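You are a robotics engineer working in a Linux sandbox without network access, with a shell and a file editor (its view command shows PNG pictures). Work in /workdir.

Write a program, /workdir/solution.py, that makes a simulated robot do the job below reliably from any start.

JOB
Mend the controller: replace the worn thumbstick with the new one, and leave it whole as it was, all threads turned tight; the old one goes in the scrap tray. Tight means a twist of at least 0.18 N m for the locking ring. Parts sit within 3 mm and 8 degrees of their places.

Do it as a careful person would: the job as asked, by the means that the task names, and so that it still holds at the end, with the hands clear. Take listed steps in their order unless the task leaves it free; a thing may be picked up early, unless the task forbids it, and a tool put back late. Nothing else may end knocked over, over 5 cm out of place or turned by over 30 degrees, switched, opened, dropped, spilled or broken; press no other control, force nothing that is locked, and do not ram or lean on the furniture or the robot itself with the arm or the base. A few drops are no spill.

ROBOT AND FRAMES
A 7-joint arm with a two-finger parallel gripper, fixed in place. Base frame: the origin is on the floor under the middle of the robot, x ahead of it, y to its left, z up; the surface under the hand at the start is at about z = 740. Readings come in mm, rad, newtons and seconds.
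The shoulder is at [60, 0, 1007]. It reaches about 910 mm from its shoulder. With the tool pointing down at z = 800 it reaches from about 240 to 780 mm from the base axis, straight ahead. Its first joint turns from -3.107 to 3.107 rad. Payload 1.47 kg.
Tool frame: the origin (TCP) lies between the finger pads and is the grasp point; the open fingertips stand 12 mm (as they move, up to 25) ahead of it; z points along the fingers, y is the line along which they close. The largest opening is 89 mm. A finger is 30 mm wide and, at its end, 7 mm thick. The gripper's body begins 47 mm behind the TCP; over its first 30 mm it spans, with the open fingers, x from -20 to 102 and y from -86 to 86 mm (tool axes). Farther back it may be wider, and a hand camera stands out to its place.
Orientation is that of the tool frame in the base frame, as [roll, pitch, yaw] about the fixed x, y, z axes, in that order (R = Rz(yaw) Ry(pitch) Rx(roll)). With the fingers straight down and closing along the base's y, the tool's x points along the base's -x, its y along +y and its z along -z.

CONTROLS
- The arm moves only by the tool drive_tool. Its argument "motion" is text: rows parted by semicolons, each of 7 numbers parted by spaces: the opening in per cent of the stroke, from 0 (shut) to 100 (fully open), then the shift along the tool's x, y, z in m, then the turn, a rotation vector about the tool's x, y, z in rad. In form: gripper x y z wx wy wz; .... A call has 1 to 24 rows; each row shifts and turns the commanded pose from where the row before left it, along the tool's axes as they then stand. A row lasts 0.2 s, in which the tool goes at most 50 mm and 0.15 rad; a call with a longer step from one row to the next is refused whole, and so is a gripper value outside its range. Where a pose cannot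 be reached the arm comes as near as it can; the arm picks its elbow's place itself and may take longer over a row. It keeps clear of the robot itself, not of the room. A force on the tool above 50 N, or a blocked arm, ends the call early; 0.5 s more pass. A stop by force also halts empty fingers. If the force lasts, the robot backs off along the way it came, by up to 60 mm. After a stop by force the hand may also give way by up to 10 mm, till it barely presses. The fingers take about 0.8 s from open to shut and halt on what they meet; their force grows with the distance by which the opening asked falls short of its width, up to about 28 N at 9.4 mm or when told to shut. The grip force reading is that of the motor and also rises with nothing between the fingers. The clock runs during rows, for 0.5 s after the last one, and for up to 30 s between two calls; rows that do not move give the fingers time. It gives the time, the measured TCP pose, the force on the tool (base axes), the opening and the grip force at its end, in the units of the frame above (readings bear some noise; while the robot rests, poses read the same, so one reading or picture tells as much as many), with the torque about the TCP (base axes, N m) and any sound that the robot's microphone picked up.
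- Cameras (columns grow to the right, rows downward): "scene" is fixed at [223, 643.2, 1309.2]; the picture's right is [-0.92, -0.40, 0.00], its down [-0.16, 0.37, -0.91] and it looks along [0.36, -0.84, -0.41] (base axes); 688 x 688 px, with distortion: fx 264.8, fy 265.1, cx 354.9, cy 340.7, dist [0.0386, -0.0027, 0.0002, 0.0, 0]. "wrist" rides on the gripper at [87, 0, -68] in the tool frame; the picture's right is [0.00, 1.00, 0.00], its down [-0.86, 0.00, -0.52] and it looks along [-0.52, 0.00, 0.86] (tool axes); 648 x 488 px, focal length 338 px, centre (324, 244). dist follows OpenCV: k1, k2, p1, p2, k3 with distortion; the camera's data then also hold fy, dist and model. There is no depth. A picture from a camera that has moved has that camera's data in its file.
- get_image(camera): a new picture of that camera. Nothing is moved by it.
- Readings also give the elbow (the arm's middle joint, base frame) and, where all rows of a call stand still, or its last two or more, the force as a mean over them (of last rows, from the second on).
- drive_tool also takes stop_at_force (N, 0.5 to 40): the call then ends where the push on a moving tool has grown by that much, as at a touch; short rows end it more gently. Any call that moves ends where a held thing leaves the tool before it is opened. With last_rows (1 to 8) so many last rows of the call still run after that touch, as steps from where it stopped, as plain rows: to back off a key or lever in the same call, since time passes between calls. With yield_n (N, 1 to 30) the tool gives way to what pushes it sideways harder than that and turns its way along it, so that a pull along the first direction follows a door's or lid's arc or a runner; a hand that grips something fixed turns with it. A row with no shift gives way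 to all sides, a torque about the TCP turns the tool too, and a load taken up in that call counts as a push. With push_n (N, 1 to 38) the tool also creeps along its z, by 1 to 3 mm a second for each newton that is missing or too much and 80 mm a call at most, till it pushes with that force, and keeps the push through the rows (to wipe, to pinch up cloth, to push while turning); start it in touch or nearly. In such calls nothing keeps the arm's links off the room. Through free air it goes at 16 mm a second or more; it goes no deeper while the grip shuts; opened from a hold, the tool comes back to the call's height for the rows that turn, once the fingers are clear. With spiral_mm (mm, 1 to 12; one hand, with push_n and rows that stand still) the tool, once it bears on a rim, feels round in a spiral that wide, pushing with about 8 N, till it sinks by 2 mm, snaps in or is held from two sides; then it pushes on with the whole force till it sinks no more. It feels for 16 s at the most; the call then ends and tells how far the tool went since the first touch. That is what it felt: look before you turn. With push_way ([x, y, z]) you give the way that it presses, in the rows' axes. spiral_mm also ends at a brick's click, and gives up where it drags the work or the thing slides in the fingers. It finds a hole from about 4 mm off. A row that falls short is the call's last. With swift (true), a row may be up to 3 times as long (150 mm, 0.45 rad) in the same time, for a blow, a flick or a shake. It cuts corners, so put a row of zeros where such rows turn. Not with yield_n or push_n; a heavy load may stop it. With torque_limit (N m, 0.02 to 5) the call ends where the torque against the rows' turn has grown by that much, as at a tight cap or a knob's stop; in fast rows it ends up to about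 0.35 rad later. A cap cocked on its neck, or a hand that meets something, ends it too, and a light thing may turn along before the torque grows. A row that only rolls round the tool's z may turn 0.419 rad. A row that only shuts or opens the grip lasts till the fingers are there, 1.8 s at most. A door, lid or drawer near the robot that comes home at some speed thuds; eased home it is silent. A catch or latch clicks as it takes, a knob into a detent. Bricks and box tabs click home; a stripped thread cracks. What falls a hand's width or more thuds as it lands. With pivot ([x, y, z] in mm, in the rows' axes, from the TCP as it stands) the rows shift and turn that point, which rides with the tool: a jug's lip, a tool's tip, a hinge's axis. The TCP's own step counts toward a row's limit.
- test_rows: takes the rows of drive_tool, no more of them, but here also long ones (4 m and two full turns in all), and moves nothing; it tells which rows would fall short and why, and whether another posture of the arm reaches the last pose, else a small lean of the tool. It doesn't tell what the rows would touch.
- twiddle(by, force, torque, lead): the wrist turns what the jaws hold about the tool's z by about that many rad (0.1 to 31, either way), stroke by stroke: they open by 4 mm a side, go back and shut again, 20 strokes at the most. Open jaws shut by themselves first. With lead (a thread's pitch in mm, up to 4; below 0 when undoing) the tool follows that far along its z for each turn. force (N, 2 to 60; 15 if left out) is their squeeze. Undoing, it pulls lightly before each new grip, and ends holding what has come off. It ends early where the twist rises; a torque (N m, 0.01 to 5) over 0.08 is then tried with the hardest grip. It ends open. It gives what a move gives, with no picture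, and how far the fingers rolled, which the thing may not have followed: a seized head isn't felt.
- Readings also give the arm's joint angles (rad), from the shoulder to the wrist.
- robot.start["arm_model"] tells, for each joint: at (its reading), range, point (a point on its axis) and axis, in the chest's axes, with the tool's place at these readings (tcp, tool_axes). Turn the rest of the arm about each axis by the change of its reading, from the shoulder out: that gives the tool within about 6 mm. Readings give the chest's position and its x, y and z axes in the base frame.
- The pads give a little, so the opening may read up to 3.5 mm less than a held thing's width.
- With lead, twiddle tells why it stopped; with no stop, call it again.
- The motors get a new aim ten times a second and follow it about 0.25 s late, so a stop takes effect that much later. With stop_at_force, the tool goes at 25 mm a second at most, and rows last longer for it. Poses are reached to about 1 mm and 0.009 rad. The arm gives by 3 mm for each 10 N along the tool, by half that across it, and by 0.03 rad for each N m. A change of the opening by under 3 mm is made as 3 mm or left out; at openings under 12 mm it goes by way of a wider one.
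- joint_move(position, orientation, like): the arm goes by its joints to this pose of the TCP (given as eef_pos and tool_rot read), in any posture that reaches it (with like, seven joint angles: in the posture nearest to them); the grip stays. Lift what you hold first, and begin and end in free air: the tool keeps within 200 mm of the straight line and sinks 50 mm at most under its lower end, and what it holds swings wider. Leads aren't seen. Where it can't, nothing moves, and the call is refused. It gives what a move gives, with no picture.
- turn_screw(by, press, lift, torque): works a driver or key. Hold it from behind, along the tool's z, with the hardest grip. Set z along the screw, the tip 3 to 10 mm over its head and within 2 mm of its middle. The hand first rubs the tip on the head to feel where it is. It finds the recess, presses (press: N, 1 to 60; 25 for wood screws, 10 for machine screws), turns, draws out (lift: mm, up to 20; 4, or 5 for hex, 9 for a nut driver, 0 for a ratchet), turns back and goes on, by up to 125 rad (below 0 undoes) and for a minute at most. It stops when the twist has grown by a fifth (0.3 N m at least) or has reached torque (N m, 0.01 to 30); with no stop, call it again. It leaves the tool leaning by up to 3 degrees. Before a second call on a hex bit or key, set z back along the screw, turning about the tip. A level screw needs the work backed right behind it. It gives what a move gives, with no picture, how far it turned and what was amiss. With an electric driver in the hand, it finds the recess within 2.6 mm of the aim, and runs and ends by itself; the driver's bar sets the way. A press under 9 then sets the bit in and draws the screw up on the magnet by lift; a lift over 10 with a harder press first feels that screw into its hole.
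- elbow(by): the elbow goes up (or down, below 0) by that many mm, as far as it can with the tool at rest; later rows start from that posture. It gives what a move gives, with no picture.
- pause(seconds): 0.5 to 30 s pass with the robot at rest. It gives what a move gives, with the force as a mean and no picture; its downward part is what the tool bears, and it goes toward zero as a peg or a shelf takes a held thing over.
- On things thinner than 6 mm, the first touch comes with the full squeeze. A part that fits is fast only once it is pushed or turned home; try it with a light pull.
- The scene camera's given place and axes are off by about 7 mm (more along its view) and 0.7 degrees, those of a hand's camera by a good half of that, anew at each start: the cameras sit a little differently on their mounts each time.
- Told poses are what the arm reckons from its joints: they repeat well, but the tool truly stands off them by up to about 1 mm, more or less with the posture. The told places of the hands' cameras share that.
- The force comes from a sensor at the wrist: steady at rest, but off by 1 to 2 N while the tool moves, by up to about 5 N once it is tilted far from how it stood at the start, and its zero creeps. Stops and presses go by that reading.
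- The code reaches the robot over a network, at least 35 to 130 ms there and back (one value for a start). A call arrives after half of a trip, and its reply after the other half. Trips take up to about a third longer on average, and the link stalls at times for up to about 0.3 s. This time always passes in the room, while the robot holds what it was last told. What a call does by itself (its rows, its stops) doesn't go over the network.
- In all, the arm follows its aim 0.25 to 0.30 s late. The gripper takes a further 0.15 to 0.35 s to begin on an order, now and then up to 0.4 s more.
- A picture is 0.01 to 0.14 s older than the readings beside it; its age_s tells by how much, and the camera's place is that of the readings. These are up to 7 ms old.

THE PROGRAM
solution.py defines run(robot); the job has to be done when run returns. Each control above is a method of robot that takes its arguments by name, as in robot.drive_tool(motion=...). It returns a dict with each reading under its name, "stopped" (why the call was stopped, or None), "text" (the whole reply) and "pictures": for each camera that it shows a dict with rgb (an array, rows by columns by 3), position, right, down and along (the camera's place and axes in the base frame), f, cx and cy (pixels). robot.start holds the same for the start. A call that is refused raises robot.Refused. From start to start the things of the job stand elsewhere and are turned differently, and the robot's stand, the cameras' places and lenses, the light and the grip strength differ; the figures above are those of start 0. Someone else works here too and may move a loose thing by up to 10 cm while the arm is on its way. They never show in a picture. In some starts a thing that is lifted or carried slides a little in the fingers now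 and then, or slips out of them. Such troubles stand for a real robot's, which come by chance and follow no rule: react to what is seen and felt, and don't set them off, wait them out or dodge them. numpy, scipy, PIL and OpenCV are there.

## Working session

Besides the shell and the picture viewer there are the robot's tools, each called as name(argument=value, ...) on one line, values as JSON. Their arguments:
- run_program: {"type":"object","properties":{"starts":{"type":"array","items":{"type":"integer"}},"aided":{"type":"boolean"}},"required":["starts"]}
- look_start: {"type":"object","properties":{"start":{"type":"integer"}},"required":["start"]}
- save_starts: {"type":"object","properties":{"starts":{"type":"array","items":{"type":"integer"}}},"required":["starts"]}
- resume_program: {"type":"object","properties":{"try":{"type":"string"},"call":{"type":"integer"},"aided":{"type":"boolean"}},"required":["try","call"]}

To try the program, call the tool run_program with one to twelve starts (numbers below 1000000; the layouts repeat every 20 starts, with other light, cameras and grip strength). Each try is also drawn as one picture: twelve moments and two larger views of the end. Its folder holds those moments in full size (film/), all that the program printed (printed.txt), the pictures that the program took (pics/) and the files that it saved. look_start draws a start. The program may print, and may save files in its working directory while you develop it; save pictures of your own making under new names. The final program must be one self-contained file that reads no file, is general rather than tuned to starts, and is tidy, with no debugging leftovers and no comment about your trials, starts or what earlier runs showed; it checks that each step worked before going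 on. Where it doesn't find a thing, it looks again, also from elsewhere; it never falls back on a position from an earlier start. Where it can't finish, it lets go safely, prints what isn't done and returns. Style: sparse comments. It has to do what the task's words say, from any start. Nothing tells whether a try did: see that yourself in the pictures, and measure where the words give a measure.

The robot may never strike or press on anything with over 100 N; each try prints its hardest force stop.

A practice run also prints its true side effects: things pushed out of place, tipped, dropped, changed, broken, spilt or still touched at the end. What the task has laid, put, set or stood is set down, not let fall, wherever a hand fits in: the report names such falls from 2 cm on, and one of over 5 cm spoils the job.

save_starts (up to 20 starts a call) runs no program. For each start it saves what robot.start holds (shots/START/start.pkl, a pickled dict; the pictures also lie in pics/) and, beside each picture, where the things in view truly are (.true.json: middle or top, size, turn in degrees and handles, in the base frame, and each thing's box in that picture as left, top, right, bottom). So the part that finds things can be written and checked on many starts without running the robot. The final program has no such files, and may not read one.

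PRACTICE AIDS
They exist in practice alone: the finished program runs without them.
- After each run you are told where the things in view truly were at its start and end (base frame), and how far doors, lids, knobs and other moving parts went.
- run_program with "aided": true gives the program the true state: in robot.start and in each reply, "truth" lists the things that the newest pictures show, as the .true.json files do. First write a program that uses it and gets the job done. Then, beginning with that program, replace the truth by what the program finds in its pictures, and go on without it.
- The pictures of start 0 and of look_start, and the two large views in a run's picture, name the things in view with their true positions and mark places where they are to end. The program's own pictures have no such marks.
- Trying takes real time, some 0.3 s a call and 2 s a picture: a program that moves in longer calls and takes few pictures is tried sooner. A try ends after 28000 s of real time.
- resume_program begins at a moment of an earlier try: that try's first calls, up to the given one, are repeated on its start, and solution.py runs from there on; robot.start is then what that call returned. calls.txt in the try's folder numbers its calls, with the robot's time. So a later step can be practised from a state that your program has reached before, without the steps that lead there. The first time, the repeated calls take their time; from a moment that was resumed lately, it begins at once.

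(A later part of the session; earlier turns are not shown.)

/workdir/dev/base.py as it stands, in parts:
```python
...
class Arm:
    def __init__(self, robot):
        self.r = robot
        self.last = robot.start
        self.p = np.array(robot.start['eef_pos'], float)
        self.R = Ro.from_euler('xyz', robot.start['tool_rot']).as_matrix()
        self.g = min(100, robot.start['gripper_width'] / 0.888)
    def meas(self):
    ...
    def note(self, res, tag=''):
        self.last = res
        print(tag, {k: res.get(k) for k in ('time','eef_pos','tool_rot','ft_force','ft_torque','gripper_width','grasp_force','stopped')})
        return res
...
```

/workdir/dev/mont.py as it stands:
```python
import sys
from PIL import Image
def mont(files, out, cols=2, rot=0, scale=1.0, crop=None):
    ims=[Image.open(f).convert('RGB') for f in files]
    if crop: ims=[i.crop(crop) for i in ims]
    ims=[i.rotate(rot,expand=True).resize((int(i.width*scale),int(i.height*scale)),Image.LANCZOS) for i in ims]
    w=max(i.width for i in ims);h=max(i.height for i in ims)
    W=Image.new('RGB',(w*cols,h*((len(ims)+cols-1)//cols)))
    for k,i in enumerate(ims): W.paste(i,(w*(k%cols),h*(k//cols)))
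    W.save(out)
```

```bash
cd /workdir; d=$(ls -d runs/* | tail -1); sed -e "s/'//g" -e 's/gripper_width/w/; s/grasp_force/gf/' $d/printed.txt; ls $d/pics
```

```text
time: 5.1
eef_pos: [574.7, 150.1, 950.0]
tool_rot: [3.141, 0.002, 1.567]
ft_force: [-0.1, 0.1, 0.0]
ft_torque: [-0.01, -0.02, 0.0]
w: 88.8
gf: 0.1
joint angles: [0.136, 0.237, 0.164, 1.798, -0.045, 1.112, -1.251]
elbow: [176.8, 25.0, 1280.0]
chest position: [-0.0, -0.1, 1007.1]
chest axes: [[1.0, 0.0, 0.0], [0.0, 1.0, 0.0], [0.0, 0.0, 1.0]]
 {time: 5.1, eef_pos: [574.7, 150.1, 950.0], tool_rot: [3.141, 0.002, 1.567], ft_force: [-0.1, 0.1, 0.0], ft_torque: [-0.01, -0.02, 0.0], w: 88.8, gf: 0.1, stopped: None}
pause {time: 6.7, eef_pos: [574.8, 149.8, 950.1], tool_rot: [3.141, 0.002, 1.566], ft_force: [0.1, 0.1, 0.1], ft_torque: [-0.01, 0.01, 0.0], w: 88.8, gf: 0.0, stopped: None}
go {time: 8.1, eef_pos: [624.9, 150.6, 849.5], tool_rot: [-3.14, 0.003, 1.575], ft_force: [-0.1, 0.1, -0.1], ft_torque: [-0.03, -0.02, 0.0], w: 88.8, gf: 0.0, stopped: None}
pause {time: 9.7, eef_pos: [624.9, 150.6, 850.0], tool_rot: [-3.141, 0.002, 1.575], ft_force: [0.0, 0.0, 0.1], ft_torque: [-0.01, -0.01, 0.0], w: 88.8, gf: 0.0, stopped: None}
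zero {time: 10.6, eef_pos: [624.9, 150.6, 850.0], tool_rot: [-3.141, 0.002, 1.575], ft_force: [0.0, 0.0, 0.0], ft_torque: [0.0, -0.01, 0.0], w: 88.8, gf: 0.1, stopped: None}
x+.3 {time: 11.4, eef_pos: [624.9, 150.6, 850.0], tool_rot: [-3.141, 0.002, 1.575], ft_force: [-0.1, 0.2, 0.0], ft_torque: [-0.03, -0.01, 0.0], w: 88.8, gf: 0.0, stopped: None}
x+.3 {time: 12.3, eef_pos: [624.9, 150.6, 850.0], tool_rot: [-3.141, 0.002, 1.575], ft_force: [0.1, 0.0, 0.1], ft_torque: [0.0, 0.01, 0.0], w: 88.8, gf: 0.2, stopped: None}
x+.3 {time: 13.1, eef_pos: [624.4, 151.9, 850.1], tool_rot: [-3.141, 0.002, 1.575], ft_force: [0.0, 0.2, 0.0], ft_torque: [-0.03, -0.01, -0.01], w: 88.8, gf: 0.0, stopped: None}
x+.3 {time: 14.0, eef_pos: [624.5, 151.7, 850.1], tool_rot: [-3.141, 0.002, 1.575], ft_force: [-0.2, 0.1, 0.1], ft_torque: [-0.02, -0.03, 0.0], w: 88.8, gf: 0.0, stopped: None}
x-.3 {time: 14.9, eef_pos: [624.4, 151.7, 850.1], tool_rot: [-3.141, 0.002, 1.575], ft_force: [-0.2, 0.1, 0.0], ft_torque: [-0.01, -0.03, 0.0], w: 88.8, gf: 0.0, stopped: None}
x-.3 {time: 15.7, eef_pos: [624.4, 151.7, 850.1], tool_rot: [-3.141, 0.002, 1.575], ft_force: [-0.2, 0.1, 0.0], ft_torque: [-0.02, -0.03, -0.01], w: 88.8, gf: 0.1, stopped: None}
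x-.3 {time: 16.6, eef_pos: [624.8, 150.8, 850.2], tool_rot: [-3.141, 0.002, 1.575], ft_force: [0.0, 0.0, 0.0], ft_torque: [0.0, 0.0, 0.0], w: 88.8, gf: 0.1, stopped: None}
x-.3 {time: 17.5, eef_pos: [624.7, 150.9, 850.1], tool_rot: [-3.141, 0.002, 1.575], ft_force: [0.0, 0.0, -0.1], ft_torque: [0.0, -0.01, -0.01], w: 88.8, gf: 0.0, stopped: None}
y+.3 {time: 18.3, eef_pos: [624.8, 150.9, 850.1], tool_rot: [-3.141, 0.002, 1.575], ft_force: [0.0, 0.0, 0.1], ft_torque: [-0.01, 0.0, -0.01], w: 88.8, gf: 0.0, stopped: None}
y+.3 {time: 19.2, eef_pos: [625.9, 151.1, 850.3], tool_rot: [-3.141, 0.002, 1.575], ft_force: [-0.1, 0.2, -0.2], ft_torque: [-0.03, -0.02, 0.0], w: 88.8, gf: 0.1, stopped: None}
y+.3 {time: 20.0, eef_pos: [625.9, 151.1, 850.2], tool_rot: [-3.141, 0.002, 1.575], ft_force: [-0.1, 0.1, -0.1], ft_torque: [-0.02, -0.02, 0.0], w: 88.8, gf: 0.0, stopped: None}
y+.3 {time: 20.9, eef_pos: [625.9, 151.1, 850.2], tool_rot: [-3.141, 0.002, 1.575], ft_force: [-0.1, 0.1, 0.0], ft_torque: [-0.01, -0.02, 0.0], w: 88.8, gf: 0.0, stopped: None}
y-.3 {time: 21.7, eef_pos: [625.9, 151.1, 850.2], tool_rot: [-3.141, 0.002, 1.575], ft_force: [-0.1, 0.2, -0.2], ft_torque: [-0.03, -0.02, 0.0], w: 88.8, gf: 0.1, stopped: None}
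y-.3 {time: 22.6, eef_pos: [625.9, 151.1, 850.2], tool_rot: [-3.141, 0.002, 1.575], ft_force: [-0.1, 0.0, -0.1], ft_torque: [0.0, -0.01, 0.0], w: 88.8, gf: 0.0, stopped: None}
y-.3 {time: 23.5, eef_pos: [625.9, 151.1, 850.2], tool_rot: [-3.141, 0.002, 1.575], ft_force: [-0.1, 0.2, -0.1], ft_torque: [-0.02, -0.02, 0.0], w: 88.8, gf: 0.0, stopped: None}
y-.3 {time: 24.3, eef_pos: [625.0, 150.7, 850.2], tool_rot: [-3.141, 0.002, 1.575], ft_force: [-0.1, 0.2, 0.0], ft_torque: [-0.02, -0.02, 0.0], w: 88.8, gf: 0.1, stopped: None}
corr {time: 25.2, eef_pos: [625.3, 149.7, 848.9], tool_rot: [-3.138, -0.007, 1.574], ft_force: [0.0, 0.2, 0.1], ft_torque: [-0.03, 0.0, 0.0], w: 88.8, gf: 0.0, stopped: None}
corr {time: 26.0, eef_pos: [624.4, 149.7, 850.0], tool_rot: [3.142, 0.002, 1.567], ft_force: [0.0, 0.1, 0.0], ft_torque: [0.0, 0.0, 0.0], w: 88.8, gf: 0.1, stopped: None}
corr {time: 26.9, eef_pos: [625.3, 150.9, 850.4], tool_rot: [3.14, 0.002, 1.574], ft_force: [-0.2, 0.0, 0.0], ft_torque: [0.0, -0.02, 0.0], w: 88.8, gf: 0.0, stopped: None}
corr {time: 27.7, eef_pos: [624.9, 149.7, 850.3], tool_rot: [3.139, 0.002, 1.567], ft_force: [0.0, 0.2, -0.1], ft_torque: [-0.03, 0.0, 0.0], w: 88.8, gf: 0.1, stopped: None}
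go {time: 29.0, eef_pos: [625.0, 150.0, 814.3], tool_rot: [-3.14, 0.0, 1.574], ft_force: [-0.2, 0.2, 0.2], ft_torque: [-0.03, -0.03, 0.0], w: 88.8, gf: 0.1, stopped: None}
go {time: 29.9, eef_pos: [625.3, 150.2, 815.7], tool_rot: [-3.14, 0.0, 1.574], ft_force: [-0.1, 0.2, 0.0], ft_torque: [-0.03, -0.01, 0.0], w: 88.8, gf: 0.0, stopped: None}
go {time: 31.6, eef_pos: [624.7, 150.2, 789.7], tool_rot: [3.137, -0.003, 1.566], ft_force: [-0.1, 0.1, 0.2], ft_torque: [-0.01, -0.01, 0.0], w: 88.8, gf: 0.0, stopped: None}
time: 31.6
eef_pos: [624.7, 150.2, 789.7]
tool_rot: [3.137, -0.003, 1.566]
ft_force: [-0.1, 0.1, 0.2]
ft_torque: [-0.01, -0.01, 0.0]
w: 88.8
gf: 0.0
joint angles: [0.18, 0.597, 0.093, 1.749, -0.072, 0.792, -1.262]
elbow: [263.7, 42.1, 1220.1]
joints allow a turn about the tools z of: [4.887, -2.269]
chest position: [-0.0, -0.1, 1007.1]
chest axes: [[1.0, 0.0, 0.0], [0.0, 1.0, 0.0], [0.0, 0.0, 1.0]]
go {time: 33.8, eef_pos: [625.8, 150.3, 792.8], tool_rot: [3.138, -0.003, 1.566], ft_force: [-0.3, 0.0, 4.3], ft_torque: [-0.01, 0.18, 0.0], w: 71.5, gf: 1.4, stopped: None}
go {time: 35.8, eef_pos: [625.9, 150.1, 792.8], tool_rot: [3.14, -0.005, 1.567], ft_force: [-0.4, 0.0, 4.4], ft_torque: [0.0, 0.18, 0.0], w: 66.7, gf: 0.7, stopped: None}
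000_scene.json
000_scene.png
000_wrist.json
000_wrist.png
031_wrist.json
031_wrist.png
033_wrist.json
033_wrist.png
037_wrist.json
037_wrist.png
039_wrist.json
039_wrist.png
041_wrist.json
041_wrist.png
```

```bash
cd /workdir; cat > dev/base.py <<'EOF'
import numpy as np, cv2, time
from scipy.spatial.transform import Rotation as Ro
np.set_printoptions(precision=2, suppress=True)

def down(yaw=0.0):
    return Ro.from_euler('xyz', [np.pi, 0, np.pi + yaw]).as_matrix()

class Arm:
    def __init__(self, robot):
        self.r = robot
        self.last = robot.start
        self.sync()
        self.g = min(100, robot.start['gripper_width'] / 0.888)
    def sync(self):
        self.p, self.R = self.meas()
    def meas(self):
        return np.array(self.last['eef_pos'], float), Ro.from_euler('xyz', self.last['tool_rot']).as_matrix()
    def note(self, res, tag=''):
        self.last = res
        print(tag, 't', res['time'], res['eef_pos'], res['tool_rot'], 'F', res['ft_force'], 'T', res['ft_torque'], 'w', res['gripper_width'], 'gf', res['grasp_force'], res['stopped'] or '')
        for l in res['text'].split('\n'):
            if l.split(':')[0] not in ('time','eef_pos','tool_rot','ft_force','ft_torque','gripper_width','grasp_force','joint angles','elbow','chest position','chest axes',"joints allow a turn about the tool's z of") and not l.startswith('truth'):
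                print('      >>', l[:300])
        return res
    def truth(self):
        for t in self.last.get('truth') or []:
            if 'centre' in t and t['name'] not in ('leaflet', 'scrap tray', 'spares tray'):
                print('      T', t['name'], t['centre'], t['yaw'], t['tilt'], t['foot_top_z'])
    def jm(self, p, R):
        az = np.arctan2(p[1], p[0]-60)
        yaw = np.arctan2(-R[1,0], -R[0,0])
        q7 = (az - yaw) % (2*np.pi) - np.pi
        self.note(self.r.joint_move(position=list(map(float,p)), orientation=list(Ro.from_matrix(R).as_euler('xyz')), like=[az, 0.3, 0, 1.5, 0, 1.2, q7]), 'jm')
        self.p, self.R = np.array(p, float), R
    def go(self, p=None, R=None, g=None, step=40, rstep=0.13, tail=0, tag='go', **kw):
        p0, R0 = self.p, self.R
        p = p0 if p is None else np.array(p, float)
        R = R0 if R is None else R
        if g is not None: self.g = g
        rv = Ro.from_matrix(R0.T @ R).as_rotvec()
        n = max(1, int(np.ceil(max(np.linalg.norm(p - p0) / step, np.linalg.norm(rv) / rstep))))
        rows = []
        Rc = R0
        for i in range(n):
            d = Rc.T @ (p - p0) / n / 1000
            rows.append([self.g, *d, *(rv / n)])
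            Rc = Rc @ Ro.from_rotvec(rv / n).as_matrix()
        rows += [[self.g, 0, 0, 0, 0, 0, 0]] * tail
        self.p, self.R = p, R
        for i in range(0, len(rows), 24):
            res = self.note(self.r.drive_tool(motion='; '.join(' '.join('%.6f' % v for v in r) for r in rows[i:i+24]), **kw), tag)
            if res['stopped']:
                self.sync()
                break
        if 'push_n' in kw: self.sync()
        return res
    def dz(self, d, **kw):
        return self.go(self.p + [0, 0, d], **kw)
    def pic(self, cam='wrist'):
        self.last = self.r.get_image(camera=cam)
        self.truth()
        return self.last['pictures'][cam]
EOF
cat > dev/e3.py <<'EOF'
def run(robot):
    a = Arm(robot)
    T = {t['name']: t for t in robot.start['truth'] if 'centre' in t}
    c = np.array(T['locking ring']['centre'])
    R = down(-np.pi/2)
    a.jm([520, 20, 900], R)
    for g in (100, 85, 73, 64, 55, 48, 30, 18, 0):
        a.go([520, 20, 775], R, g=g, tail=3)
        a.pic()
        a.go([520, 20, 745], step=2, stop_at_force=2, tag='touch')
        a.note(robot.pause(seconds=0.5), 'pause')
EOF
cat dev/base.py dev/e3.py > solution.py
cat > dev/last.sh <<'EOF'
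#!/bin/bash
d=$(ls -d /workdir/runs/* | tail -1); echo $d; cat $d/printed.txt
EOF
chmod +x dev/last.sh
```

```text
(no output)
```

run_program(starts=[0], aided=true)

```text
start 0: the program ran to its end; ended at 52 s after 37 calls; force stops 0; side effects: none; picture: runs/004_start0/film.png
truly, at the start (base frame, mm): new thumbstick middle [528.0, 260.0, 759.0], turned -98.0 degrees; face plate middle [625.0, 150.0, 784.0], turned -90.0 degrees; locking ring middle [625.0, 150.0, 777.0], turned -90.0 degrees; worn thumbstick middle [630.0, 150.0, 785.0], turned -90.0 degrees; scrap tray top [625.0, -70.0, 744.0], turned -90.0 degrees; scrap tray middle [625.0, -70.0, 752.0], turned -90.0 degrees
truly, at the end (base frame, mm): new thumbstick middle [528.0, 260.0, 759.0], turned -98.0 degrees; face plate middle [625.0, 150.0, 784.0], turned -90.0 degrees; locking ring middle [625.0, 150.0, 777.0], turned -90.0 degrees; worn thumbstick middle [630.0, 150.0, 785.0], turned -90.0 degrees; scrap tray top [625.0, -70.0, 744.0], turned -90.0 degrees; scrap tray middle [625.0, -70.0, 752.0], turned -90.0 degrees; controller body middle [587.0, 150.0, 763.0], turned -90.0 degrees; spares tray middle [528.0, 260.0, 746.0], turned -104.0 degrees; leaflet middle [859.0, 93.0, 873.0], turned -96.0 degrees
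s was asked; the commanded pose now lies on the row's line, as far along as the tool got
      >> stopped in row 7: the force on the tool changed by as much as was asked; the commanded pose now lies on the row's line, as far along as the tool got
pause t 42.3 [520.3, 19.9, 765.2] [3.138, 0.0, 1.571] F [0.0, 0.2, 0.2] T [-0.03, 0.0, 0.0] w 27.1 gf 0.1 
      >> mean force: [0.0, 0.19, 0.15]
go t 43.7 [519.8, 21.0, 774.6] [3.138, 0.0, 1.571] F [-0.1, 0.2, 0.1] T [-0.02, -0.01, -0.01] w 16.1 gf 0.0 
      >> mean force: [-0.12, 0.16, 0.07]
      T new thumbstick [528.0, 260.0, 759.0] -98.0 0 [744.0, 774.0]
      T face plate [625.0, 150.0, 784.0] -90.0 0 [775.0, 793.0]
      T locking ring [625.0, 150.0, 777.0] -90.0 0 [771.0, 783.0]
      T worn thumbstick [630.0, 150.0, 785.0] -90.0 0 [770.0, 800.0]
      T controller body [587.0, 150.0, 763.0] -90.0 0 [748.0, 779.0]
touch t 45.8 [520.1, 20.6, 765.1] [3.14, 0.0, 1.571] F [-0.1, 0.3, 0.6] T [-0.05, -0.02, 0.01] w 16.1 gf 0.0 stopped in row 7: the force on the tool changed by as much as was asked; the commanded pose now lies on the row's line, as far along as the tool got
      >> stopped in row 7: the force on the tool changed by as much as was asked; the commanded pose now lies on the row's line, as far along as the tool got
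pause t 46.9 [520.0, 20.7, 765.1] [3.138, 0.0, 1.571] F [-0.2, 0.3, 0.1] T [-0.04, -0.02, 0.0] w 16.1 gf 0.1 
      >> mean force: [-0.04, 0.22, 0.2]
go t 48.4 [519.7, 20.0, 774.9] [3.142, -0.004, 1.571] F [0.0, 0.3, 0.0] T [-0.05, 0.0, -0.01] w 0.0 gf 21.5 
      >> mean force: [-0.06, 0.25, 0.01]
      T new thumbstick [528.0, 260.0, 759.0] -98.0 0 [744.0, 774.0]
      T face plate [625.0, 150.0, 784.0] -90.0 0 [775.0, 793.0]
      T locking ring [625.0, 150.0, 777.0] -90.0 0 [771.0, 783.0]
      T worn thumbstick [630.0, 150.0, 785.0] -90.0 0 [770.0, 800.0]
      T controller body [587.0, 150.0, 763.0] -90.0 0 [748.0, 779.0]
touch t 50.7 [519.8, 19.9, 764.2] [3.142, -0.002, 1.571] F [-0.3, 0.0, 0.7] T [-0.02, -0.02, 0.0] w 0.0 gf 21.8 stopped in row 8: the force on the tool changed by as much as was asked; the commanded pose now lies on the row's line, as far along as the tool got
      >> stopped in row 8: the force on the tool changed by as much as was asked; the commanded pose now lies on the row's line, as far along as the tool got
pause t 51.8 [519.8, 19.9, 764.2] [3.142, -0.004, 1.571] F [0.0, 0.0, 0.3] T [-0.03, 0.0, 0.0] w 0.0 gf 21.1 
      >> mean force: [0.02, 0.04, 0.32]
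```

```bash
cd /workdir; dev/last.sh | grep -v "  T "
```

```text
/workdir/runs/004_start0
jm t 5.4 [519.8, 20.7, 899.9] [3.141, 0.003, 1.567] F [-0.3, 0.4, 0.1] T [-0.04, -0.02, 0.0] w 88.8 gf 0.1 
go t 7.4 [519.7, 20.6, 775.3] [-3.142, 0.002, 1.571] F [0.0, 0.0, 0.3] T [-0.01, 0.0, 0.0] w 88.8 gf 0.1 
      >> mean force: [0.24, 0.1, -0.16]
touch t 10.8 [520.2, 20.3, 752.1] [-3.142, 0.002, 1.571] F [-0.2, 0.0, 0.8] T [-0.01, -0.03, -0.01] w 88.8 gf 0.2 stopped in row 13: the force on the tool changed by as much as was asked; the commanded pose now lies on the row's line, as far along as the tool got
      >> stopped in row 13: the force on the tool changed by as much as was asked; the commanded pose now lies on the row's line, as far along as the tool got
pause t 11.9 [520.2, 20.3, 752.2] [-3.142, 0.002, 1.571] F [-0.1, 0.0, 0.5] T [-0.01, -0.02, -0.01] w 88.8 gf 0.2 
      >> mean force: [-0.07, -0.01, 0.52]
go t 13.4 [519.5, 19.4, 775.1] [-3.142, 0.002, 1.571] F [0.0, 0.3, 0.1] T [-0.04, 0.0, 0.0] w 75.9 gf 0.1 
      >> mean force: [-0.19, 0.15, 0.23]
touch t 16.4 [519.5, 20.0, 756.8] [-3.142, 0.002, 1.571] F [-0.1, 0.3, 0.6] T [-0.04, -0.02, 0.01] w 75.9 gf 0.0 stopped in row 11: the force on the tool changed by as much as was asked; the commanded pose now lies on the row's line, as far along as the tool got
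      >> stopped in row 11: the force on the tool changed by as much as was asked; the commanded pose now lies on the row's line, as far along as the tool got
pause t 17.5 [519.5, 20.0, 756.8] [-3.142, 0.002, 1.571] F [0.0, 0.1, 0.5] T [-0.01, -0.01, 0.0] w 75.9 gf 0.5 
      >> mean force: [-0.07, 0.16, 0.47]
go t 18.9 [519.9, 19.4, 775.3] [3.142, -0.007, 1.569] F [-0.2, 0.1, 0.0] T [-0.01, -0.02, 0.0] w 64.9 gf 0.0 
      >> mean force: [-0.12, 0.17, 0.12]
touch t 21.6 [520.9, 19.7, 760.0] [3.142, -0.007, 1.569] F [-0.2, 0.1, 0.4] T [0.0, -0.03, 0.01] w 64.9 gf 0.3 stopped in row 10: the force on the tool changed by as much as was asked; the commanded pose now lies on the row's line, as far along as the tool got
      >> stopped in row 10: the force on the tool changed by as much as was asked; the commanded pose now lies on the row's line, as far along as the tool got
pause t 22.7 [520.8, 19.7, 760.0] [3.142, -0.007, 1.569] F [-0.1, 0.2, 0.3] T [-0.02, -0.03, 0.01] w 64.9 gf 0.0 
      >> mean force: [-0.07, 0.11, 0.33]
go t 24.2 [519.6, 20.4, 774.8] [3.138, 0.002, 1.569] F [-0.1, 0.1, -0.2] T [-0.01, -0.01, -0.01] w 57.3 gf 0.1 
      >> mean force: [-0.18, 0.16, 0.03]
touch t 26.7 [519.2, 20.3, 761.6] [3.14, 0.002, 1.571] F [-0.3, 0.1, 0.7] T [-0.01, 0.01, 0.0] w 57.3 gf 0.4 stopped in row 9: the force on the tool changed by as much as was asked; the commanded pose now lies on the row's line, as far along as the tool got
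      >> stopped in row 9: the force on the tool changed by as much as was asked; the commanded pose now lies on the row's line, as far along as the tool got
pause t 27.8 [519.2, 20.3, 761.6] [3.138, 0.002, 1.571] F [-0.2, 0.3, 0.5] T [-0.03, 0.02, 0.01] w 57.3 gf 0.0 
      >> mean force: [-0.21, 0.1, 0.51]
go t 29.2 [520.3, 19.6, 774.6] [3.138, 0.002, 1.571] F [-0.1, 0.2, 0.1] T [-0.03, -0.02, -0.01] w 49.2 gf 0.0 
      >> mean force: [-0.16, 0.09, 0.07]
touch t 31.6 [520.4, 19.8, 763.0] [3.14, 0.0, 1.571] F [-0.3, 0.1, 0.8] T [0.0, 0.01, 0.0] w 49.2 gf 0.4 stopped in row 8: the force on the tool changed by as much as was asked; the commanded pose now lies on the row's line, as far along as the tool got
      >> stopped in row 8: the force on the tool changed by as much as was asked; the commanded pose now lies on the row's line, as far along as the tool got
pause t 32.7 [520.4, 19.8, 763.0] [3.14, 0.002, 1.571] F [-0.3, 0.3, 0.5] T [0.0, 0.0, 0.0] w 49.2 gf 0.8 
      >> mean force: [-0.22, 0.21, 0.58]
go t 34.2 [519.2, 20.3, 774.7] [-3.138, 0.004, 1.571] F [0.1, 0.0, 0.0] T [-0.01, 0.01, 0.0] w 43.2 gf 0.1 
      >> mean force: [-0.2, 0.06, 0.16]
touch t 36.5 [519.8, 19.8, 763.8] [-3.138, 0.004, 1.571] F [-0.6, 0.1, 0.9] T [0.0, -0.04, 0.0] w 43.2 gf 0.1 stopped in row 8: the force on the tool changed by as much as was asked; the commanded pose now lies on the row's line, as far along as the tool got
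      >> stopped in row 8: the force on the tool changed by as much as was asked; the commanded pose now lies on the row's line, as far along as the tool got
pause t 37.6 [519.8, 19.8, 763.8] [-3.138, 0.004, 1.571] F [-0.2, 0.2, 0.4] T [0.0, 0.01, 0.01] w 43.2 gf 0.0 
      >> mean force: [-0.34, 0.09, 0.57]
go t 39.0 [520.4, 20.1, 775.0] [3.138, 0.0, 1.571] F [-0.1, 0.1, 0.0] T [-0.01, 0.0, 0.0] w 27.1 gf 0.0 
      >> mean force: [-0.15, 0.09, 0.2]
touch t 41.2 [520.3, 19.9, 765.2] [3.14, 0.0, 1.571] F [-0.2, 0.1, 0.7] T [-0.02, 0.02, 0.0] w 27.1 gf 0.0 stopped in row 7: the force on the tool changed by as much as was asked; the commanded pose now lies on the row's line, as far along as the tool got
      >> stopped in row 7: the force on the tool changed by as much as was asked; the commanded pose now lies on the row's line, as far along as the tool got
pause t 42.3 [520.3, 19.9, 765.2] [3.138, 0.0, 1.571] F [0.0, 0.2, 0.2] T [-0.03, 0.0, 0.0] w 27.1 gf 0.1 
      >> mean force: [0.0, 0.19, 0.15]
go t 43.7 [519.8, 21.0, 774.6] [3.138, 0.0, 1.571] F [-0.1, 0.2, 0.1] T [-0.02, -0.01, -0.01] w 16.1 gf 0.0 
      >> mean force: [-0.12, 0.16, 0.07]
touch t 45.8 [520.1, 20.6, 765.1] [3.14, 0.0, 1.571] F [-0.1, 0.3, 0.6] T [-0.05, -0.02, 0.01] w 16.1 gf 0.0 stopped in row 7: the force on the tool changed by as much as was asked; the commanded pose now lies on the row's line, as far along as the tool got
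      >> stopped in row 7: the force on the tool changed by as much as was asked; the commanded pose now lies on the row's line, as far along as the tool got
pause t 46.9 [520.0, 20.7, 765.1] [3.138, 0.0, 1.571] F [-0.2, 0.3, 0.1] T [-0.04, -0.02, 0.0] w 16.1 gf 0.1 
      >> mean force: [-0.04, 0.22, 0.2]
go t 48.4 [519.7, 20.0, 774.9] [3.142, -0.004, 1.571] F [0.0, 0.3, 0.0] T [-0.05, 0.0, -0.01] w 0.0 gf 21.5 
      >> mean force: [-0.06, 0.25, 0.01]
touch t 50.7 [519.8, 19.9, 764.2] [3.142, -0.002, 1.571] F [-0.3, 0.0, 0.7] T [-0.02, -0.02, 0.0] w 0.0 gf 21.8 stopped in row 8: the force on the tool changed by as much as was asked; the commanded pose now lies on the row's line, as far along as the tool got
      >> stopped in row 8: the force on the tool changed by as much as was asked; the commanded pose now lies on the row's line, as far along as the tool got
pause t 51.8 [519.8, 19.9, 764.2] [3.142, -0.004, 1.571] F [0.0, 0.0, 0.3] T [-0.03, 0.0, 0.0] w 0.0 gf 21.1 
      >> mean force: [0.02, 0.04, 0.32]
```

```bash
cd /workdir; python3 - <<'EOF'
s=open('dev/base.py').read()
s=s.replace("res['stopped'] or '')","(res['stopped'] or '')[:200].replace('the force on the tool changed by as much as was asked; the commanded pose now lies on the row\\'s line, as far along as the tool got','TOUCH'))")
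s=s.replace("and not l.startswith('truth'):","and not l.startswith('truth') and l != res['stopped']:")
open('dev/base.py','w').write(s)
EOF
cat > dev/e4.py <<'EOF'
def run(robot):
    a = Arm(robot)
    T = {t['name']: t for t in robot.start['truth'] if 'centre' in t}
    c = np.array(T['locking ring']['centre'])
    R = down(-np.pi/2)
    a.jm([c[0]-30, c[1], 900], R)
    a.go([c[0], c[1], 820], R, g=76)
    a.go([c[0], c[1], 798], R, step=5, stop_at_force=3)
    a.pic()
    for k in range(6):
        r = a.note(robot.twiddle(by=-3.0, force=25, torque=0.6, lead=-2), 'tw')
        a.sync()
        a.pic()
        if r['gripper_width'] < 59: break
EOF
cat dev/base.py dev/e4.py > solution.py
```

```text
(no output)
```

run_program(starts=[0], aided=true)

```text
start 0: the program ran to its end; ended at 108 s after 12 calls; force stops 0; side effects: hc plate is still touched; picture: runs/005_start0/film.png
truly, at the start (base frame, mm): new thumbstick middle [528.0, 260.0, 759.0], turned -98.0 degrees; face plate middle [625.0, 150.0, 784.0], turned -90.0 degrees; locking ring middle [625.0, 150.0, 777.0], turned -90.0 degrees; worn thumbstick middle [630.0, 150.0, 785.0], turned -90.0 degrees; scrap tray top [625.0, -70.0, 744.0], turned -90.0 degrees; scrap tray middle [625.0, -70.0, 752.0], turned -90.0 degrees
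truly, at the end (base frame, mm): new thumbstick middle [528.0, 260.0, 759.0], turned -98.0 degrees; face plate middle [624.0, 151.0, 784.0], turned -87.0 degrees; locking ring middle [625.0, 151.0, 780.0], turned 75.0 degrees; worn thumbstick middle [630.0, 151.0, 785.0], turned -88.0 degrees; scrap tray top [625.0, -70.0, 744.0], turned -90.0 degrees; controller body middle [587.0, 151.0, 763.0], turned -90.0 degrees; spares tray middle [528.0, 260.0, 746.0], turned -104.0 degrees; scrap tray middle [625.0, -70.0, 752.0], turned -90.0 degrees; leaflet middle [859.0, 93.0, 873.0], turned -96.0 degrees
744.0, 774.0]
      T face plate [625.0, 150.0, 784.0] -90.0 0 [775.0, 793.0]
      T locking ring [625.0, 150.0, 777.0] -90.0 0 [771.0, 783.0]
      T worn thumbstick [630.0, 150.0, 785.0] -90.0 0 [770.0, 800.0]
      T controller body [587.0, 150.0, 763.0] -90.0 0 [748.0, 779.0]
tw t 32.2 [624.9, 149.4, 799.7] [-3.138, 0.003, 2.482] F [0.0, 0.3, 0.1] T [-0.04, 0.01, 0.0] w 70.4 gf 0.1 
      >> mean force: [0.02, 0.23, 0.05]
      >> fingers rolled: -3.002
      >> strokes: 3
      T new thumbstick [528.0, 260.0, 759.0] -98.0 0 [744.0, 774.0]
      T face plate [625.0, 150.0, 784.0] -89.0 0 [775.0, 793.0]
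      T locking ring [624.0, 150.0, 778.0] 82.0 0 [772.0, 784.0]
      T worn thumbstick [630.0, 150.0, 785.0] -89.0 0 [770.0, 800.0]
      T controller body [586.0, 149.0, 763.0] -89.0 0 [748.0, 779.0]
tw t 52.4 [624.7, 149.8, 801.6] [-3.136, 0.0, -2.895] F [0.0, 0.2, 0.1] T [-0.02, 0.01, 0.0] w 70.4 gf 0.0 
      >> mean force: [0.13, 0.26, -0.07]
      >> fingers rolled: -3.002
      >> strokes: 2
      T new thumbstick [528.0, 260.0, 759.0] -98.0 0 [744.0, 774.0]
      T face plate [624.0, 150.0, 784.0] -89.0 0 [775.0, 793.0]
      T locking ring [624.0, 150.0, 779.0] -106.0 0 [773.0, 785.0]
      T worn thumbstick [630.0, 150.0, 785.0] -89.0 0 [770.0, 800.0]
      T controller body [586.0, 149.0, 763.0] -89.0 0 [748.0, 779.0]
tw t 83.0 [624.3, 150.2, 804.2] [-3.137, 0.003, -3.035] F [-0.3, 0.2, -0.1] T [-0.02, -0.04, 0.0] w 69.9 gf 0.1 
      >> mean force: [-0.12, 0.16, -0.21]
      >> fingers rolled: -3.002
      >> strokes: 3
      T new thumbstick [528.0, 260.0, 759.0] -98.0 0 [744.0, 774.0]
      T face plate [625.0, 150.0, 784.0] -88.0 0 [775.0, 793.0]
      T locking ring [625.0, 150.0, 780.0] 67.0 0 [774.0, 786.0]
      T worn thumbstick [630.0, 151.0, 785.0] -89.0 0 [770.0, 800.0]
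      T controller body [587.0, 149.0, 763.0] -89.0 0 [748.0, 779.0]
tw t 108.2 [623.9, 150.1, 810.9] [3.133, 0.0, 1.286] F [-0.3, 0.2, 0.6] T [-0.02, 0.0, 0.0] w 41.6 gf 27.2 the grip shut on nothing
      >> mean force: [0.18, 0.49, 1.73]
      >> fingers rolled: -0.017
      >> strokes: 1
      >> stopped: the grip shut on nothing
      T new thumbstick [528.0, 260.0, 759.0] -98.0 0 [744.0, 774.0]
      T face plate [624.0, 151.0, 784.0] -87.0 0 [775.0, 794.0]
      T locking ring [625.0, 151.0, 780.0] 75.0 0 [774.0, 786.0]
      T worn thumbstick [630.0, 151.0, 785.0] -88.0 0 [770.0, 800.0]
      T controller body [587.0, 151.0, 763.0] -90.0 0 [748.0, 779.0]
```

```bash
cd /workdir; dev/last.sh | head -14; d=$(ls -d runs/* | tail -1); cat $d/calls.txt; python3 -c "
import sys,glob; sys.path.insert(0,'dev')
from mont import *
mont(sorted(glob.glob('$d/pics/*wrist.png'))[1:],'pics/b.png',3,0,1.6,(134,150,514,488))
"
```

```text
/workdir/runs/005_start0
jm t 5.1 [594.7, 150.1, 900.3] [3.14, -0.002, 1.571] F [0.0, 0.0, 0.1] T [0.0, 0.01, 0.0] w 88.8 gf 0.1 
go t 6.3 [626.0, 150.3, 820.6] [3.14, -0.002, 1.569] F [0.0, 0.0, 0.4] T [0.0, -0.01, 0.0] w 68.1 gf 0.0 
go t 8.0 [624.9, 149.8, 797.6] [3.14, -0.002, 1.569] F [0.0, 0.0, -0.1] T [0.0, 0.0, 0.0] w 68.1 gf 0.0 
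      T new thumbstick [528.0, 260.0, 759.0] -98.0 0 [744.0, 774.0]
      T face plate [625.0, 150.0, 784.0] -90.0 0 [775.0, 793.0]
      T locking ring [625.0, 150.0, 777.0] -90.0 0 [771.0, 783.0]
      T worn thumbstick [630.0, 150.0, 785.0] -90.0 0 [770.0, 800.0]
      T controller body [587.0, 150.0, 763.0] -90.0 0 [748.0, 779.0]
tw t 32.2 [624.9, 149.4, 799.7] [-3.138, 0.003, 2.482] F [0.0, 0.3, 0.1] T [-0.04, 0.01, 0.0] w 70.4 gf 0.1 
      >> mean force: [0.02, 0.23, 0.05]
      >> fingers rolled: -3.002
      >> strokes: 3
      T new thumbstick [528.0, 260.0, 759.0] -98.0 0 [744.0, 774.0]
1 5.1 s joint_move
2 6.3 s drive_tool
3 8.0 s drive_tool
4 8.1 s get_image
5 32.2 s twiddle
6 32.4 s get_image
7 52.4 s twiddle
8 52.6 s get_image
9 83.0 s twiddle
10 83.1 s get_image
11 108.2 s twiddle
12 108.3 s get_image
```

View /workdir/pics/b.png

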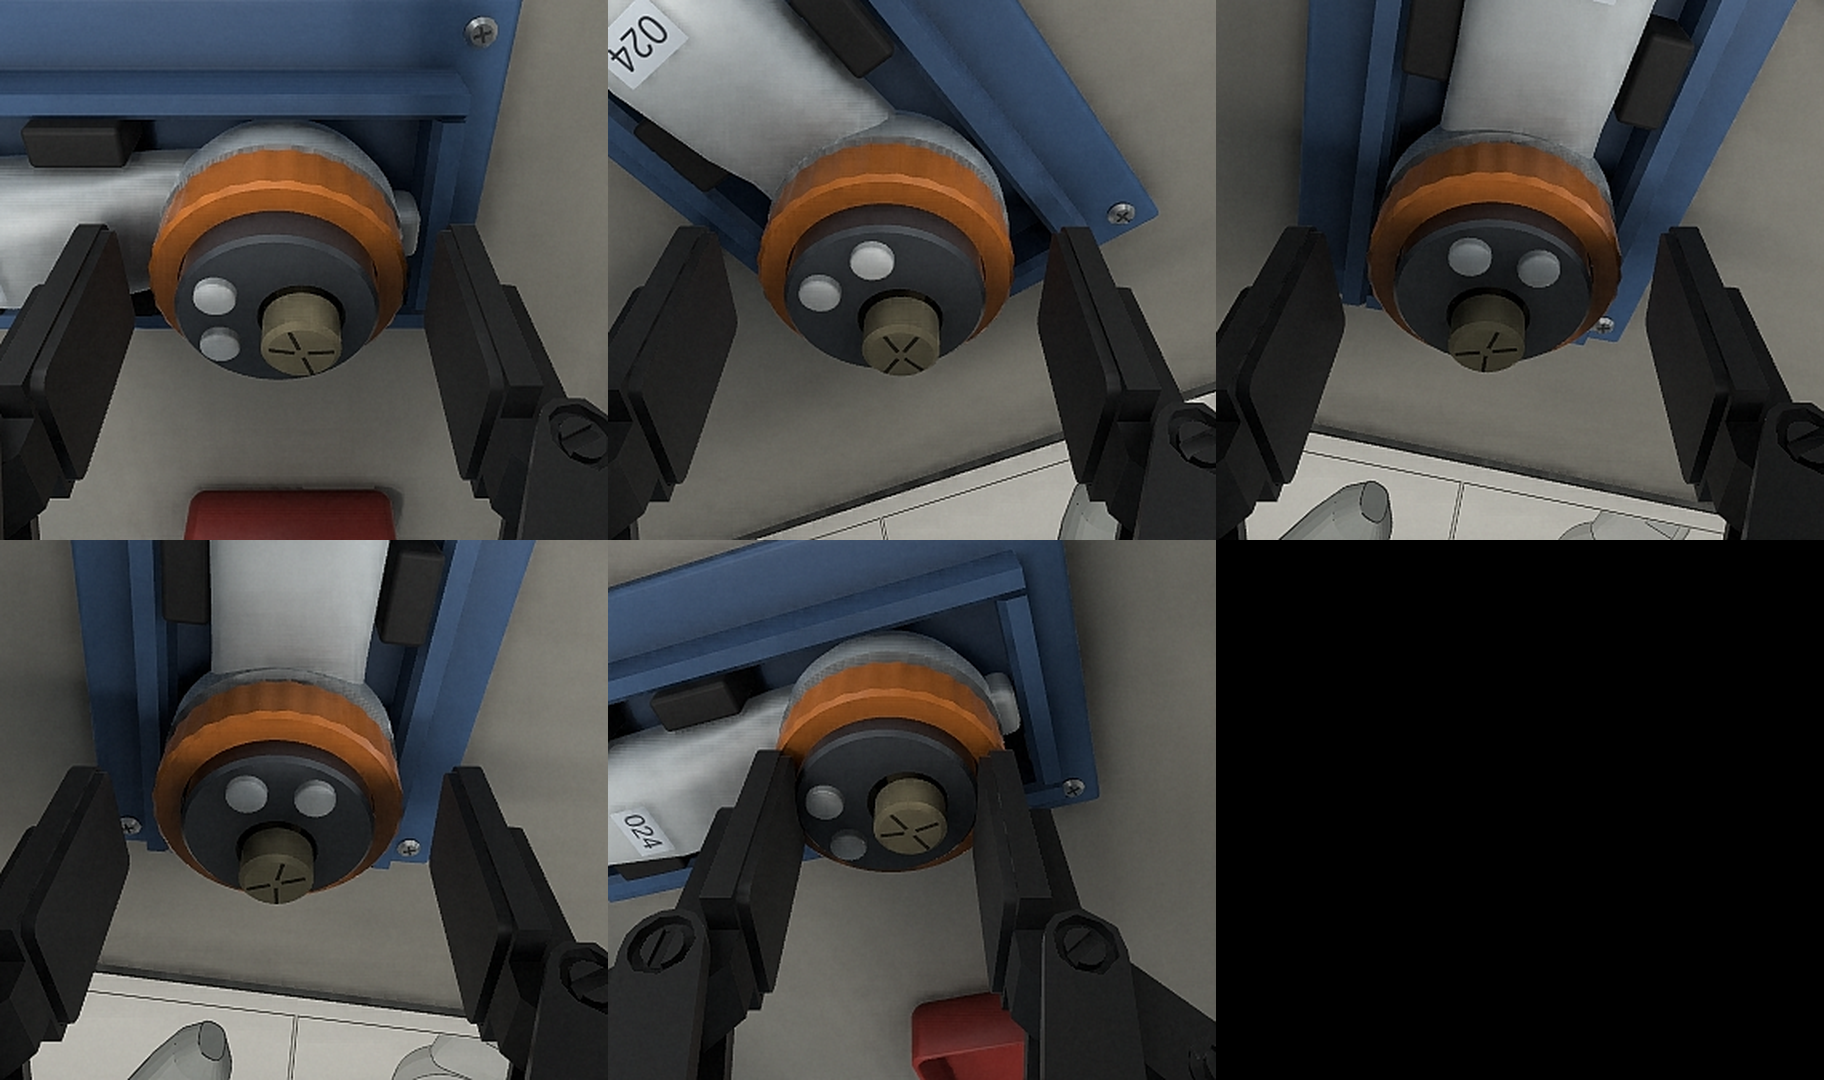

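```bash
cd /workdir; python3 - <<'EOF'
s=open('dev/base.py').read()
s=s.replace("if 'centre' in t and t['name'] not in ('leaflet', 'scrap tray', 'spares tray'):\n                print('      T', t['name'], t['centre'], t['yaw'], t['tilt'], t['foot_top_z'])",
"if 'centre' in t and t['name'] not in ('leaflet', 'scrap tray', 'spares tray'):\n                print('  |', t['name'][:5], *map(int,t['centre']), int(t['yaw']), t['tilt'], end='')\n        print()")
s=s.replace("print('      >>', l[:300])","print('      >>', l[:300]) if not l.startswith('mean') else 0")
s=s.replace("'F', res['ft_force']","'F', res.get('mean force', res['ft_force'])")
open('dev/base.py','w').write(s)
EOF
cat > dev/e5.py <<'EOF'
def run(robot):
    a = Arm(robot)
    c = np.array([625,150,0.])
    z = 798
    hi, lo = -np.pi/2+1.05, -np.pi/2-1.05
    for k in range(10):
        a.go([c[0], c[1], z], down(lo), g=76, rstep=0.14)
        a.go(g=0, tag='shut')
        if k == 0:
            for j in range(3):
                a.go(R=down(lo+0.04*(j+1)), tail=2, tag='little')
        z += 2*2.1/2/np.pi
        a.go([c[0], c[1], z], down(hi), tail=2, tag='turn')
        a.dz(5, step=1, tail=3, tag='pull')
        a.pic()
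        if a.last['ft_force'][2] > -0.5 and k > 3: break
        a.dz(-5, step=2, tag='back')
        a.go(g=76, tag='open')
EOF
cat dev/base.py dev/e5.py > solution.py
```

```text
(no output)
```

resume_program(try="005_start0", call=4, aided=true)

```text
start 0: the program crashed; ended at 23 s after 8 calls; force stops 0; side effects: hc ring is still touched; picture: runs/006_start0/film.png
truly, at the start (base frame, mm): new thumbstick middle [528.0, 260.0, 759.0], turned -98.0 degrees; face plate middle [625.0, 150.0, 784.0], turned -90.0 degrees; locking ring middle [625.0, 150.0, 777.0], turned -90.0 degrees; worn thumbstick middle [630.0, 150.0, 785.0], turned -90.0 degrees; scrap tray top [625.0, -70.0, 744.0], turned -90.0 degrees; scrap tray middle [625.0, -70.0, 752.0], turned -90.0 degrees
truly, at the end (base frame, mm): new thumbstick middle [528.0, 260.0, 759.0], turned -98.0 degrees; face plate middle [625.0, 150.0, 788.0], turned -89.0 degrees; locking ring middle [625.0, 150.0, 782.0], turned 30.0 degrees; worn thumbstick middle [630.0, 150.0, 789.0], turned -89.0 degrees; scrap tray top [625.0, -70.0, 744.0], turned -90.0 degrees; controller body middle [587.0, 149.0, 768.0], turned -89.0 degrees; spares tray middle [528.0, 260.0, 746.0], turned -104.0 degrees; scrap tray middle [625.0, -70.0, 752.0], turned -90.0 degrees; leaflet middle [859.0, 93.0, 873.0], turned -96.0 degrees
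go t 10.3 [625.3, 150.2, 798.7] [3.14, 0.004, 0.519] F [0.2, 0.4, 0.1] T [-0.05, 0.01, -0.01] w 68.1 gf 0.0 
shut t 12.4 [625.3, 150.2, 798.5] [3.142, 0.003, 0.52] F [-0.08, -0.03, 0.22] T [0.02, -0.01, -0.01] w 55.9 gf 27.6 
little t 13.6 [625.2, 151.0, 798.6] [-3.142, 0.002, 0.555] F [-0.2, 1.31, 0.05] T [0.03, 0.0, -0.19] w 55.9 gf 27.9 
little t 14.9 [624.9, 150.7, 798.7] [-3.138, 0.0, 0.597] F [-0.58, 2.73, 0.1] T [0.06, -0.03, -0.22] w 55.9 gf 27.5 
little t 16.1 [625.0, 150.2, 798.6] [-3.141, 0.002, 0.635] F [-0.71, 2.22, 0.07] T [0.03, 0.02, -0.14] w 55.9 gf 27.6 
turn t 20.4 [625.4, 149.7, 799.4] [-3.14, 0.003, 2.618] F [0.42, 0.78, 1.35] T [0.06, -0.1, -0.01] w 55.9 gf 26.7 
pull t 22.7 [625.4, 149.7, 803.4] [-3.138, 0.003, 2.625] F [-0.13, 0.05, -1.33] T [-0.02, -0.03, 0.0] w 55.9 gf 27.5 
  | new t 528 260 759 -98 0  | face  625 150 788 -89 0  | locki 625 150 782 30 0  | worn  630 150 789 -89 0  | contr 587 149 768 -89 0
Traceback (most recent call last):
  File "solution.py", line 79, in run
    if a.last['ft_force'][2] > -0.5 and k > 3: break
       ~~~~~~^^^^^^^^^^^^
KeyError: 'ft_force'
```

```bash
cd /workdir; dev/last.sh | cut -c1-220
```

```text
/workdir/runs/006_start0
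go t 10.3 [625.3, 150.2, 798.7] [3.14, 0.004, 0.519] F [0.2, 0.4, 0.1] T [-0.05, 0.01, -0.01] w 68.1 gf 0.0 
shut t 12.4 [625.3, 150.2, 798.5] [3.142, 0.003, 0.52] F [-0.08, -0.03, 0.22] T [0.02, -0.01, -0.01] w 55.9 gf 27.6 
little t 13.6 [625.2, 151.0, 798.6] [-3.142, 0.002, 0.555] F [-0.2, 1.31, 0.05] T [0.03, 0.0, -0.19] w 55.9 gf 27.9 
little t 14.9 [624.9, 150.7, 798.7] [-3.138, 0.0, 0.597] F [-0.58, 2.73, 0.1] T [0.06, -0.03, -0.22] w 55.9 gf 27.5 
little t 16.1 [625.0, 150.2, 798.6] [-3.141, 0.002, 0.635] F [-0.71, 2.22, 0.07] T [0.03, 0.02, -0.14] w 55.9 gf 27.6 
turn t 20.4 [625.4, 149.7, 799.4] [-3.14, 0.003, 2.618] F [0.42, 0.78, 1.35] T [0.06, -0.1, -0.01] w 55.9 gf 26.7 
pull t 22.7 [625.4, 149.7, 803.4] [-3.138, 0.003, 2.625] F [-0.13, 0.05, -1.33] T [-0.02, -0.03, 0.0] w 55.9 gf 27.5 
  | new t 528 260 759 -98 0  | face  625 150 788 -89 0  | locki 625 150 782 30 0  | worn  630 150 789 -89 0  | contr 587 149 768 -89 0
Traceback (most recent call last):
  File "solution.py", line 79, in run
    if a.last['ft_force'][2] > -0.5 and k > 3: break
       ~~~~~~^^^^^^^^^^^^
KeyError: 'ft_force'
```

```bash
cd /workdir; python3 - <<'EOF'
s=open('dev/base.py').read()
s=s.replace("""        self.last = self.r.get_image(camera=cam)
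        self.truth()
        return self.last['pictures'][cam]""","""        r = self.r.get_image(camera=cam)
        self.last = {**self.last, **r}
        self.truth()
        return r['pictures'][cam]""")
open('dev/base.py','w').write(s)
EOF
cat > dev/e5.py <<'EOF'
def run(robot):
    a = Arm(robot)
    c = np.array([625,150,0.])
    z = 798
    hi, lo = -np.pi/2+1.05, -np.pi/2-1.05
    for k in range(12):
        a.go([c[0], c[1], z], down(lo), g=76, rstep=0.4)
        a.go(g=0, tag='shut')
        z += 2*2.1/2/np.pi
        a.go([c[0], c[1], z], down(hi), tail=2, tag='turn')
        if k >= 3:
            r = a.dz(4, step=1, tail=4, tag='pull')
            a.pic()
            if r['mean force'][2] > -0.6: break
            a.dz(-4, step=2, tag='back')
        a.go(g=76, tag='open')
    a.dz(10, step=2, tail=3); a.pic()
    a.go(R=down(-np.pi/2)); a.pic()
    a.dz(30, step=5, tail=3); a.pic()
EOF
cat dev/base.py dev/e5.py > solution.py
```

```text
(no output)
```

resume_program(try="005_start0", call=4, aided=true)

```text
start 0: the program ran to its end; ended at 94 s after 44 calls; force stops 0; side effects: hc ring is still touched; picture: runs/007_start0/film.png
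truly, at the start (base frame, mm): new thumbstick middle [528.0, 260.0, 759.0], turned -98.0 degrees; face plate middle [625.0, 150.0, 784.0], turned -90.0 degrees; locking ring middle [625.0, 150.0, 777.0], turned -90.0 degrees; worn thumbstick middle [630.0, 150.0, 785.0], turned -90.0 degrees; scrap tray top [625.0, -70.0, 744.0], turned -90.0 degrees; scrap tray middle [625.0, -70.0, 752.0], turned -90.0 degrees
truly, at the end (base frame, mm): new thumbstick middle [528.0, 260.0, 759.0], turned -98.0 degrees; face plate middle [625.0, 151.0, 784.0], turned -88.0 degrees; locking ring middle [625.0, 151.0, 825.0], turned -30.0 degrees; worn thumbstick middle [630.0, 151.0, 785.0], turned -88.0 degrees; scrap tray top [625.0, -70.0, 744.0], turned -90.0 degrees; controller body middle [587.0, 150.0, 763.0], turned -88.0 degrees; spares tray middle [528.0, 260.0, 746.0], turned -104.0 degrees; leaflet middle [859.0, 93.0, 873.0], turned -96.0 degrees; scrap tray middle [625.0, -70.0, 752.0], turned -90.0 degrees
 -98 0  | face  625 150 787 -89 0  | locki 625 150 783 150 0  | worn  630 150 788 -89 0  | contr 587 149 766 -89 0
back t 61.3 [625.2, 150.1, 799.3] [3.142, 0.003, 2.623] F [-0.4, 0.0, 1.0] T [-0.02, -0.01, 0.0] w 56.4 gf 27.8 
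open t 62.8 [625.0, 150.0, 798.3] [3.142, 0.003, 2.623] F [-0.19, 0.13, 0.66] T [-0.02, 0.0, 0.0] w 67.6 gf 0.1 
go t 64.6 [625.3, 149.7, 798.6] [-3.14, 0.0, 0.524] F [-0.3, 0.3, 0.0] T [-0.05, -0.05, 0.0] w 67.6 gf 0.0 
shut t 66.4 [625.2, 150.2, 798.6] [-3.14, 0.0, 0.529] F [-0.24, 0.3, 0.14] T [-0.03, -0.05, 0.0] w 55.9 gf 27.9 
turn t 70.9 [625.3, 150.4, 799.3] [-3.14, 0.002, 2.628] F [-1.08, 0.01, 2.56] T [-0.05, -0.01, -0.03] w 55.9 gf 27.4 
pull t 73.1 [624.9, 150.5, 802.1] [-3.14, 0.002, 2.627] F [-0.11, 0.28, -1.34] T [-0.04, -0.05, 0.0] w 55.9 gf 27.8 
  | new t 528 260 759 -98 0  | face  625 150 787 -89 0  | locki 625 151 784 -90 0  | worn  630 151 788 -88 0  | contr 587 149 766 -88 0
back t 74.3 [625.2, 150.4, 799.0] [-3.14, 0.002, 2.627] F [-0.3, 0.0, 1.2] T [-0.03, 0.01, 0.01] w 55.9 gf 27.7 
open t 75.6 [625.3, 150.6, 798.3] [-3.14, 0.002, 2.627] F [-0.16, 0.13, 0.57] T [-0.03, -0.01, 0.01] w 67.2 gf 0.1 
go t 77.6 [624.9, 149.7, 798.2] [-3.138, 0.002, 0.525] F [0.0, 0.3, -0.1] T [-0.03, 0.0, 0.0] w 67.2 gf 0.0 
shut t 79.4 [625.0, 149.6, 798.3] [-3.14, 0.002, 0.527] F [-0.15, 0.21, 0.06] T [-0.05, -0.01, 0.0] w 55.9 gf 27.6 
turn t 83.8 [625.1, 150.1, 798.4] [-3.138, 0.0, 2.629] F [-0.14, 0.26, 0.26] T [-0.03, -0.02, 0.0] w 55.9 gf 27.6 
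pull t 86.1 [624.8, 150.1, 802.7] [-3.138, 0.0, 2.629] F [-0.12, 0.22, -0.15] T [-0.02, -0.01, 0.0] w 55.9 gf 27.5 
  | new t 528 260 759 -98 0  | face  625 151 784 -88 0  | locki 624 151 785 30 0  | worn  630 151 785 -88 0  | contr 587 150 763 -88 0
go t 88.5 [624.8, 150.0, 812.0] [-3.138, 0.0, 2.629] F [-0.02, 0.29, -0.14] T [-0.04, -0.02, 0.0] w 55.9 gf 27.5 
  | new t 528 260 759 -98 0  | face  625 151 784 -88 0  | locki 624 151 795 30 0  | worn  630 151 785 -88 0  | contr 587 150 763 -88 0
go t 91.1 [624.5, 150.4, 812.4] [-3.14, 0.005, 1.585] F [-0.1, 0.2, -0.2] T [-0.04, 0.01, 0.0] w 55.9 gf 27.9 
  | new t 528 260 759 -98 0  | face  625 151 784 -88 0  | locki 625 151 795 -29 0  | worn  630 151 785 -88 0  | contr 587 150 763 -88 0
go t 93.6 [625.3, 150.0, 842.3] [-3.14, 0.006, 1.578] F [-0.23, 0.19, -0.14] T [-0.03, -0.03, 0.0] w 55.9 gf 27.7 
  | new t 528 260 759 -98 0  | face  625 151 784 -88 0  | locki 625 151 825 -30 0  | worn  630 151 785 -88 0  | contr 587 150 763 -88 0
```

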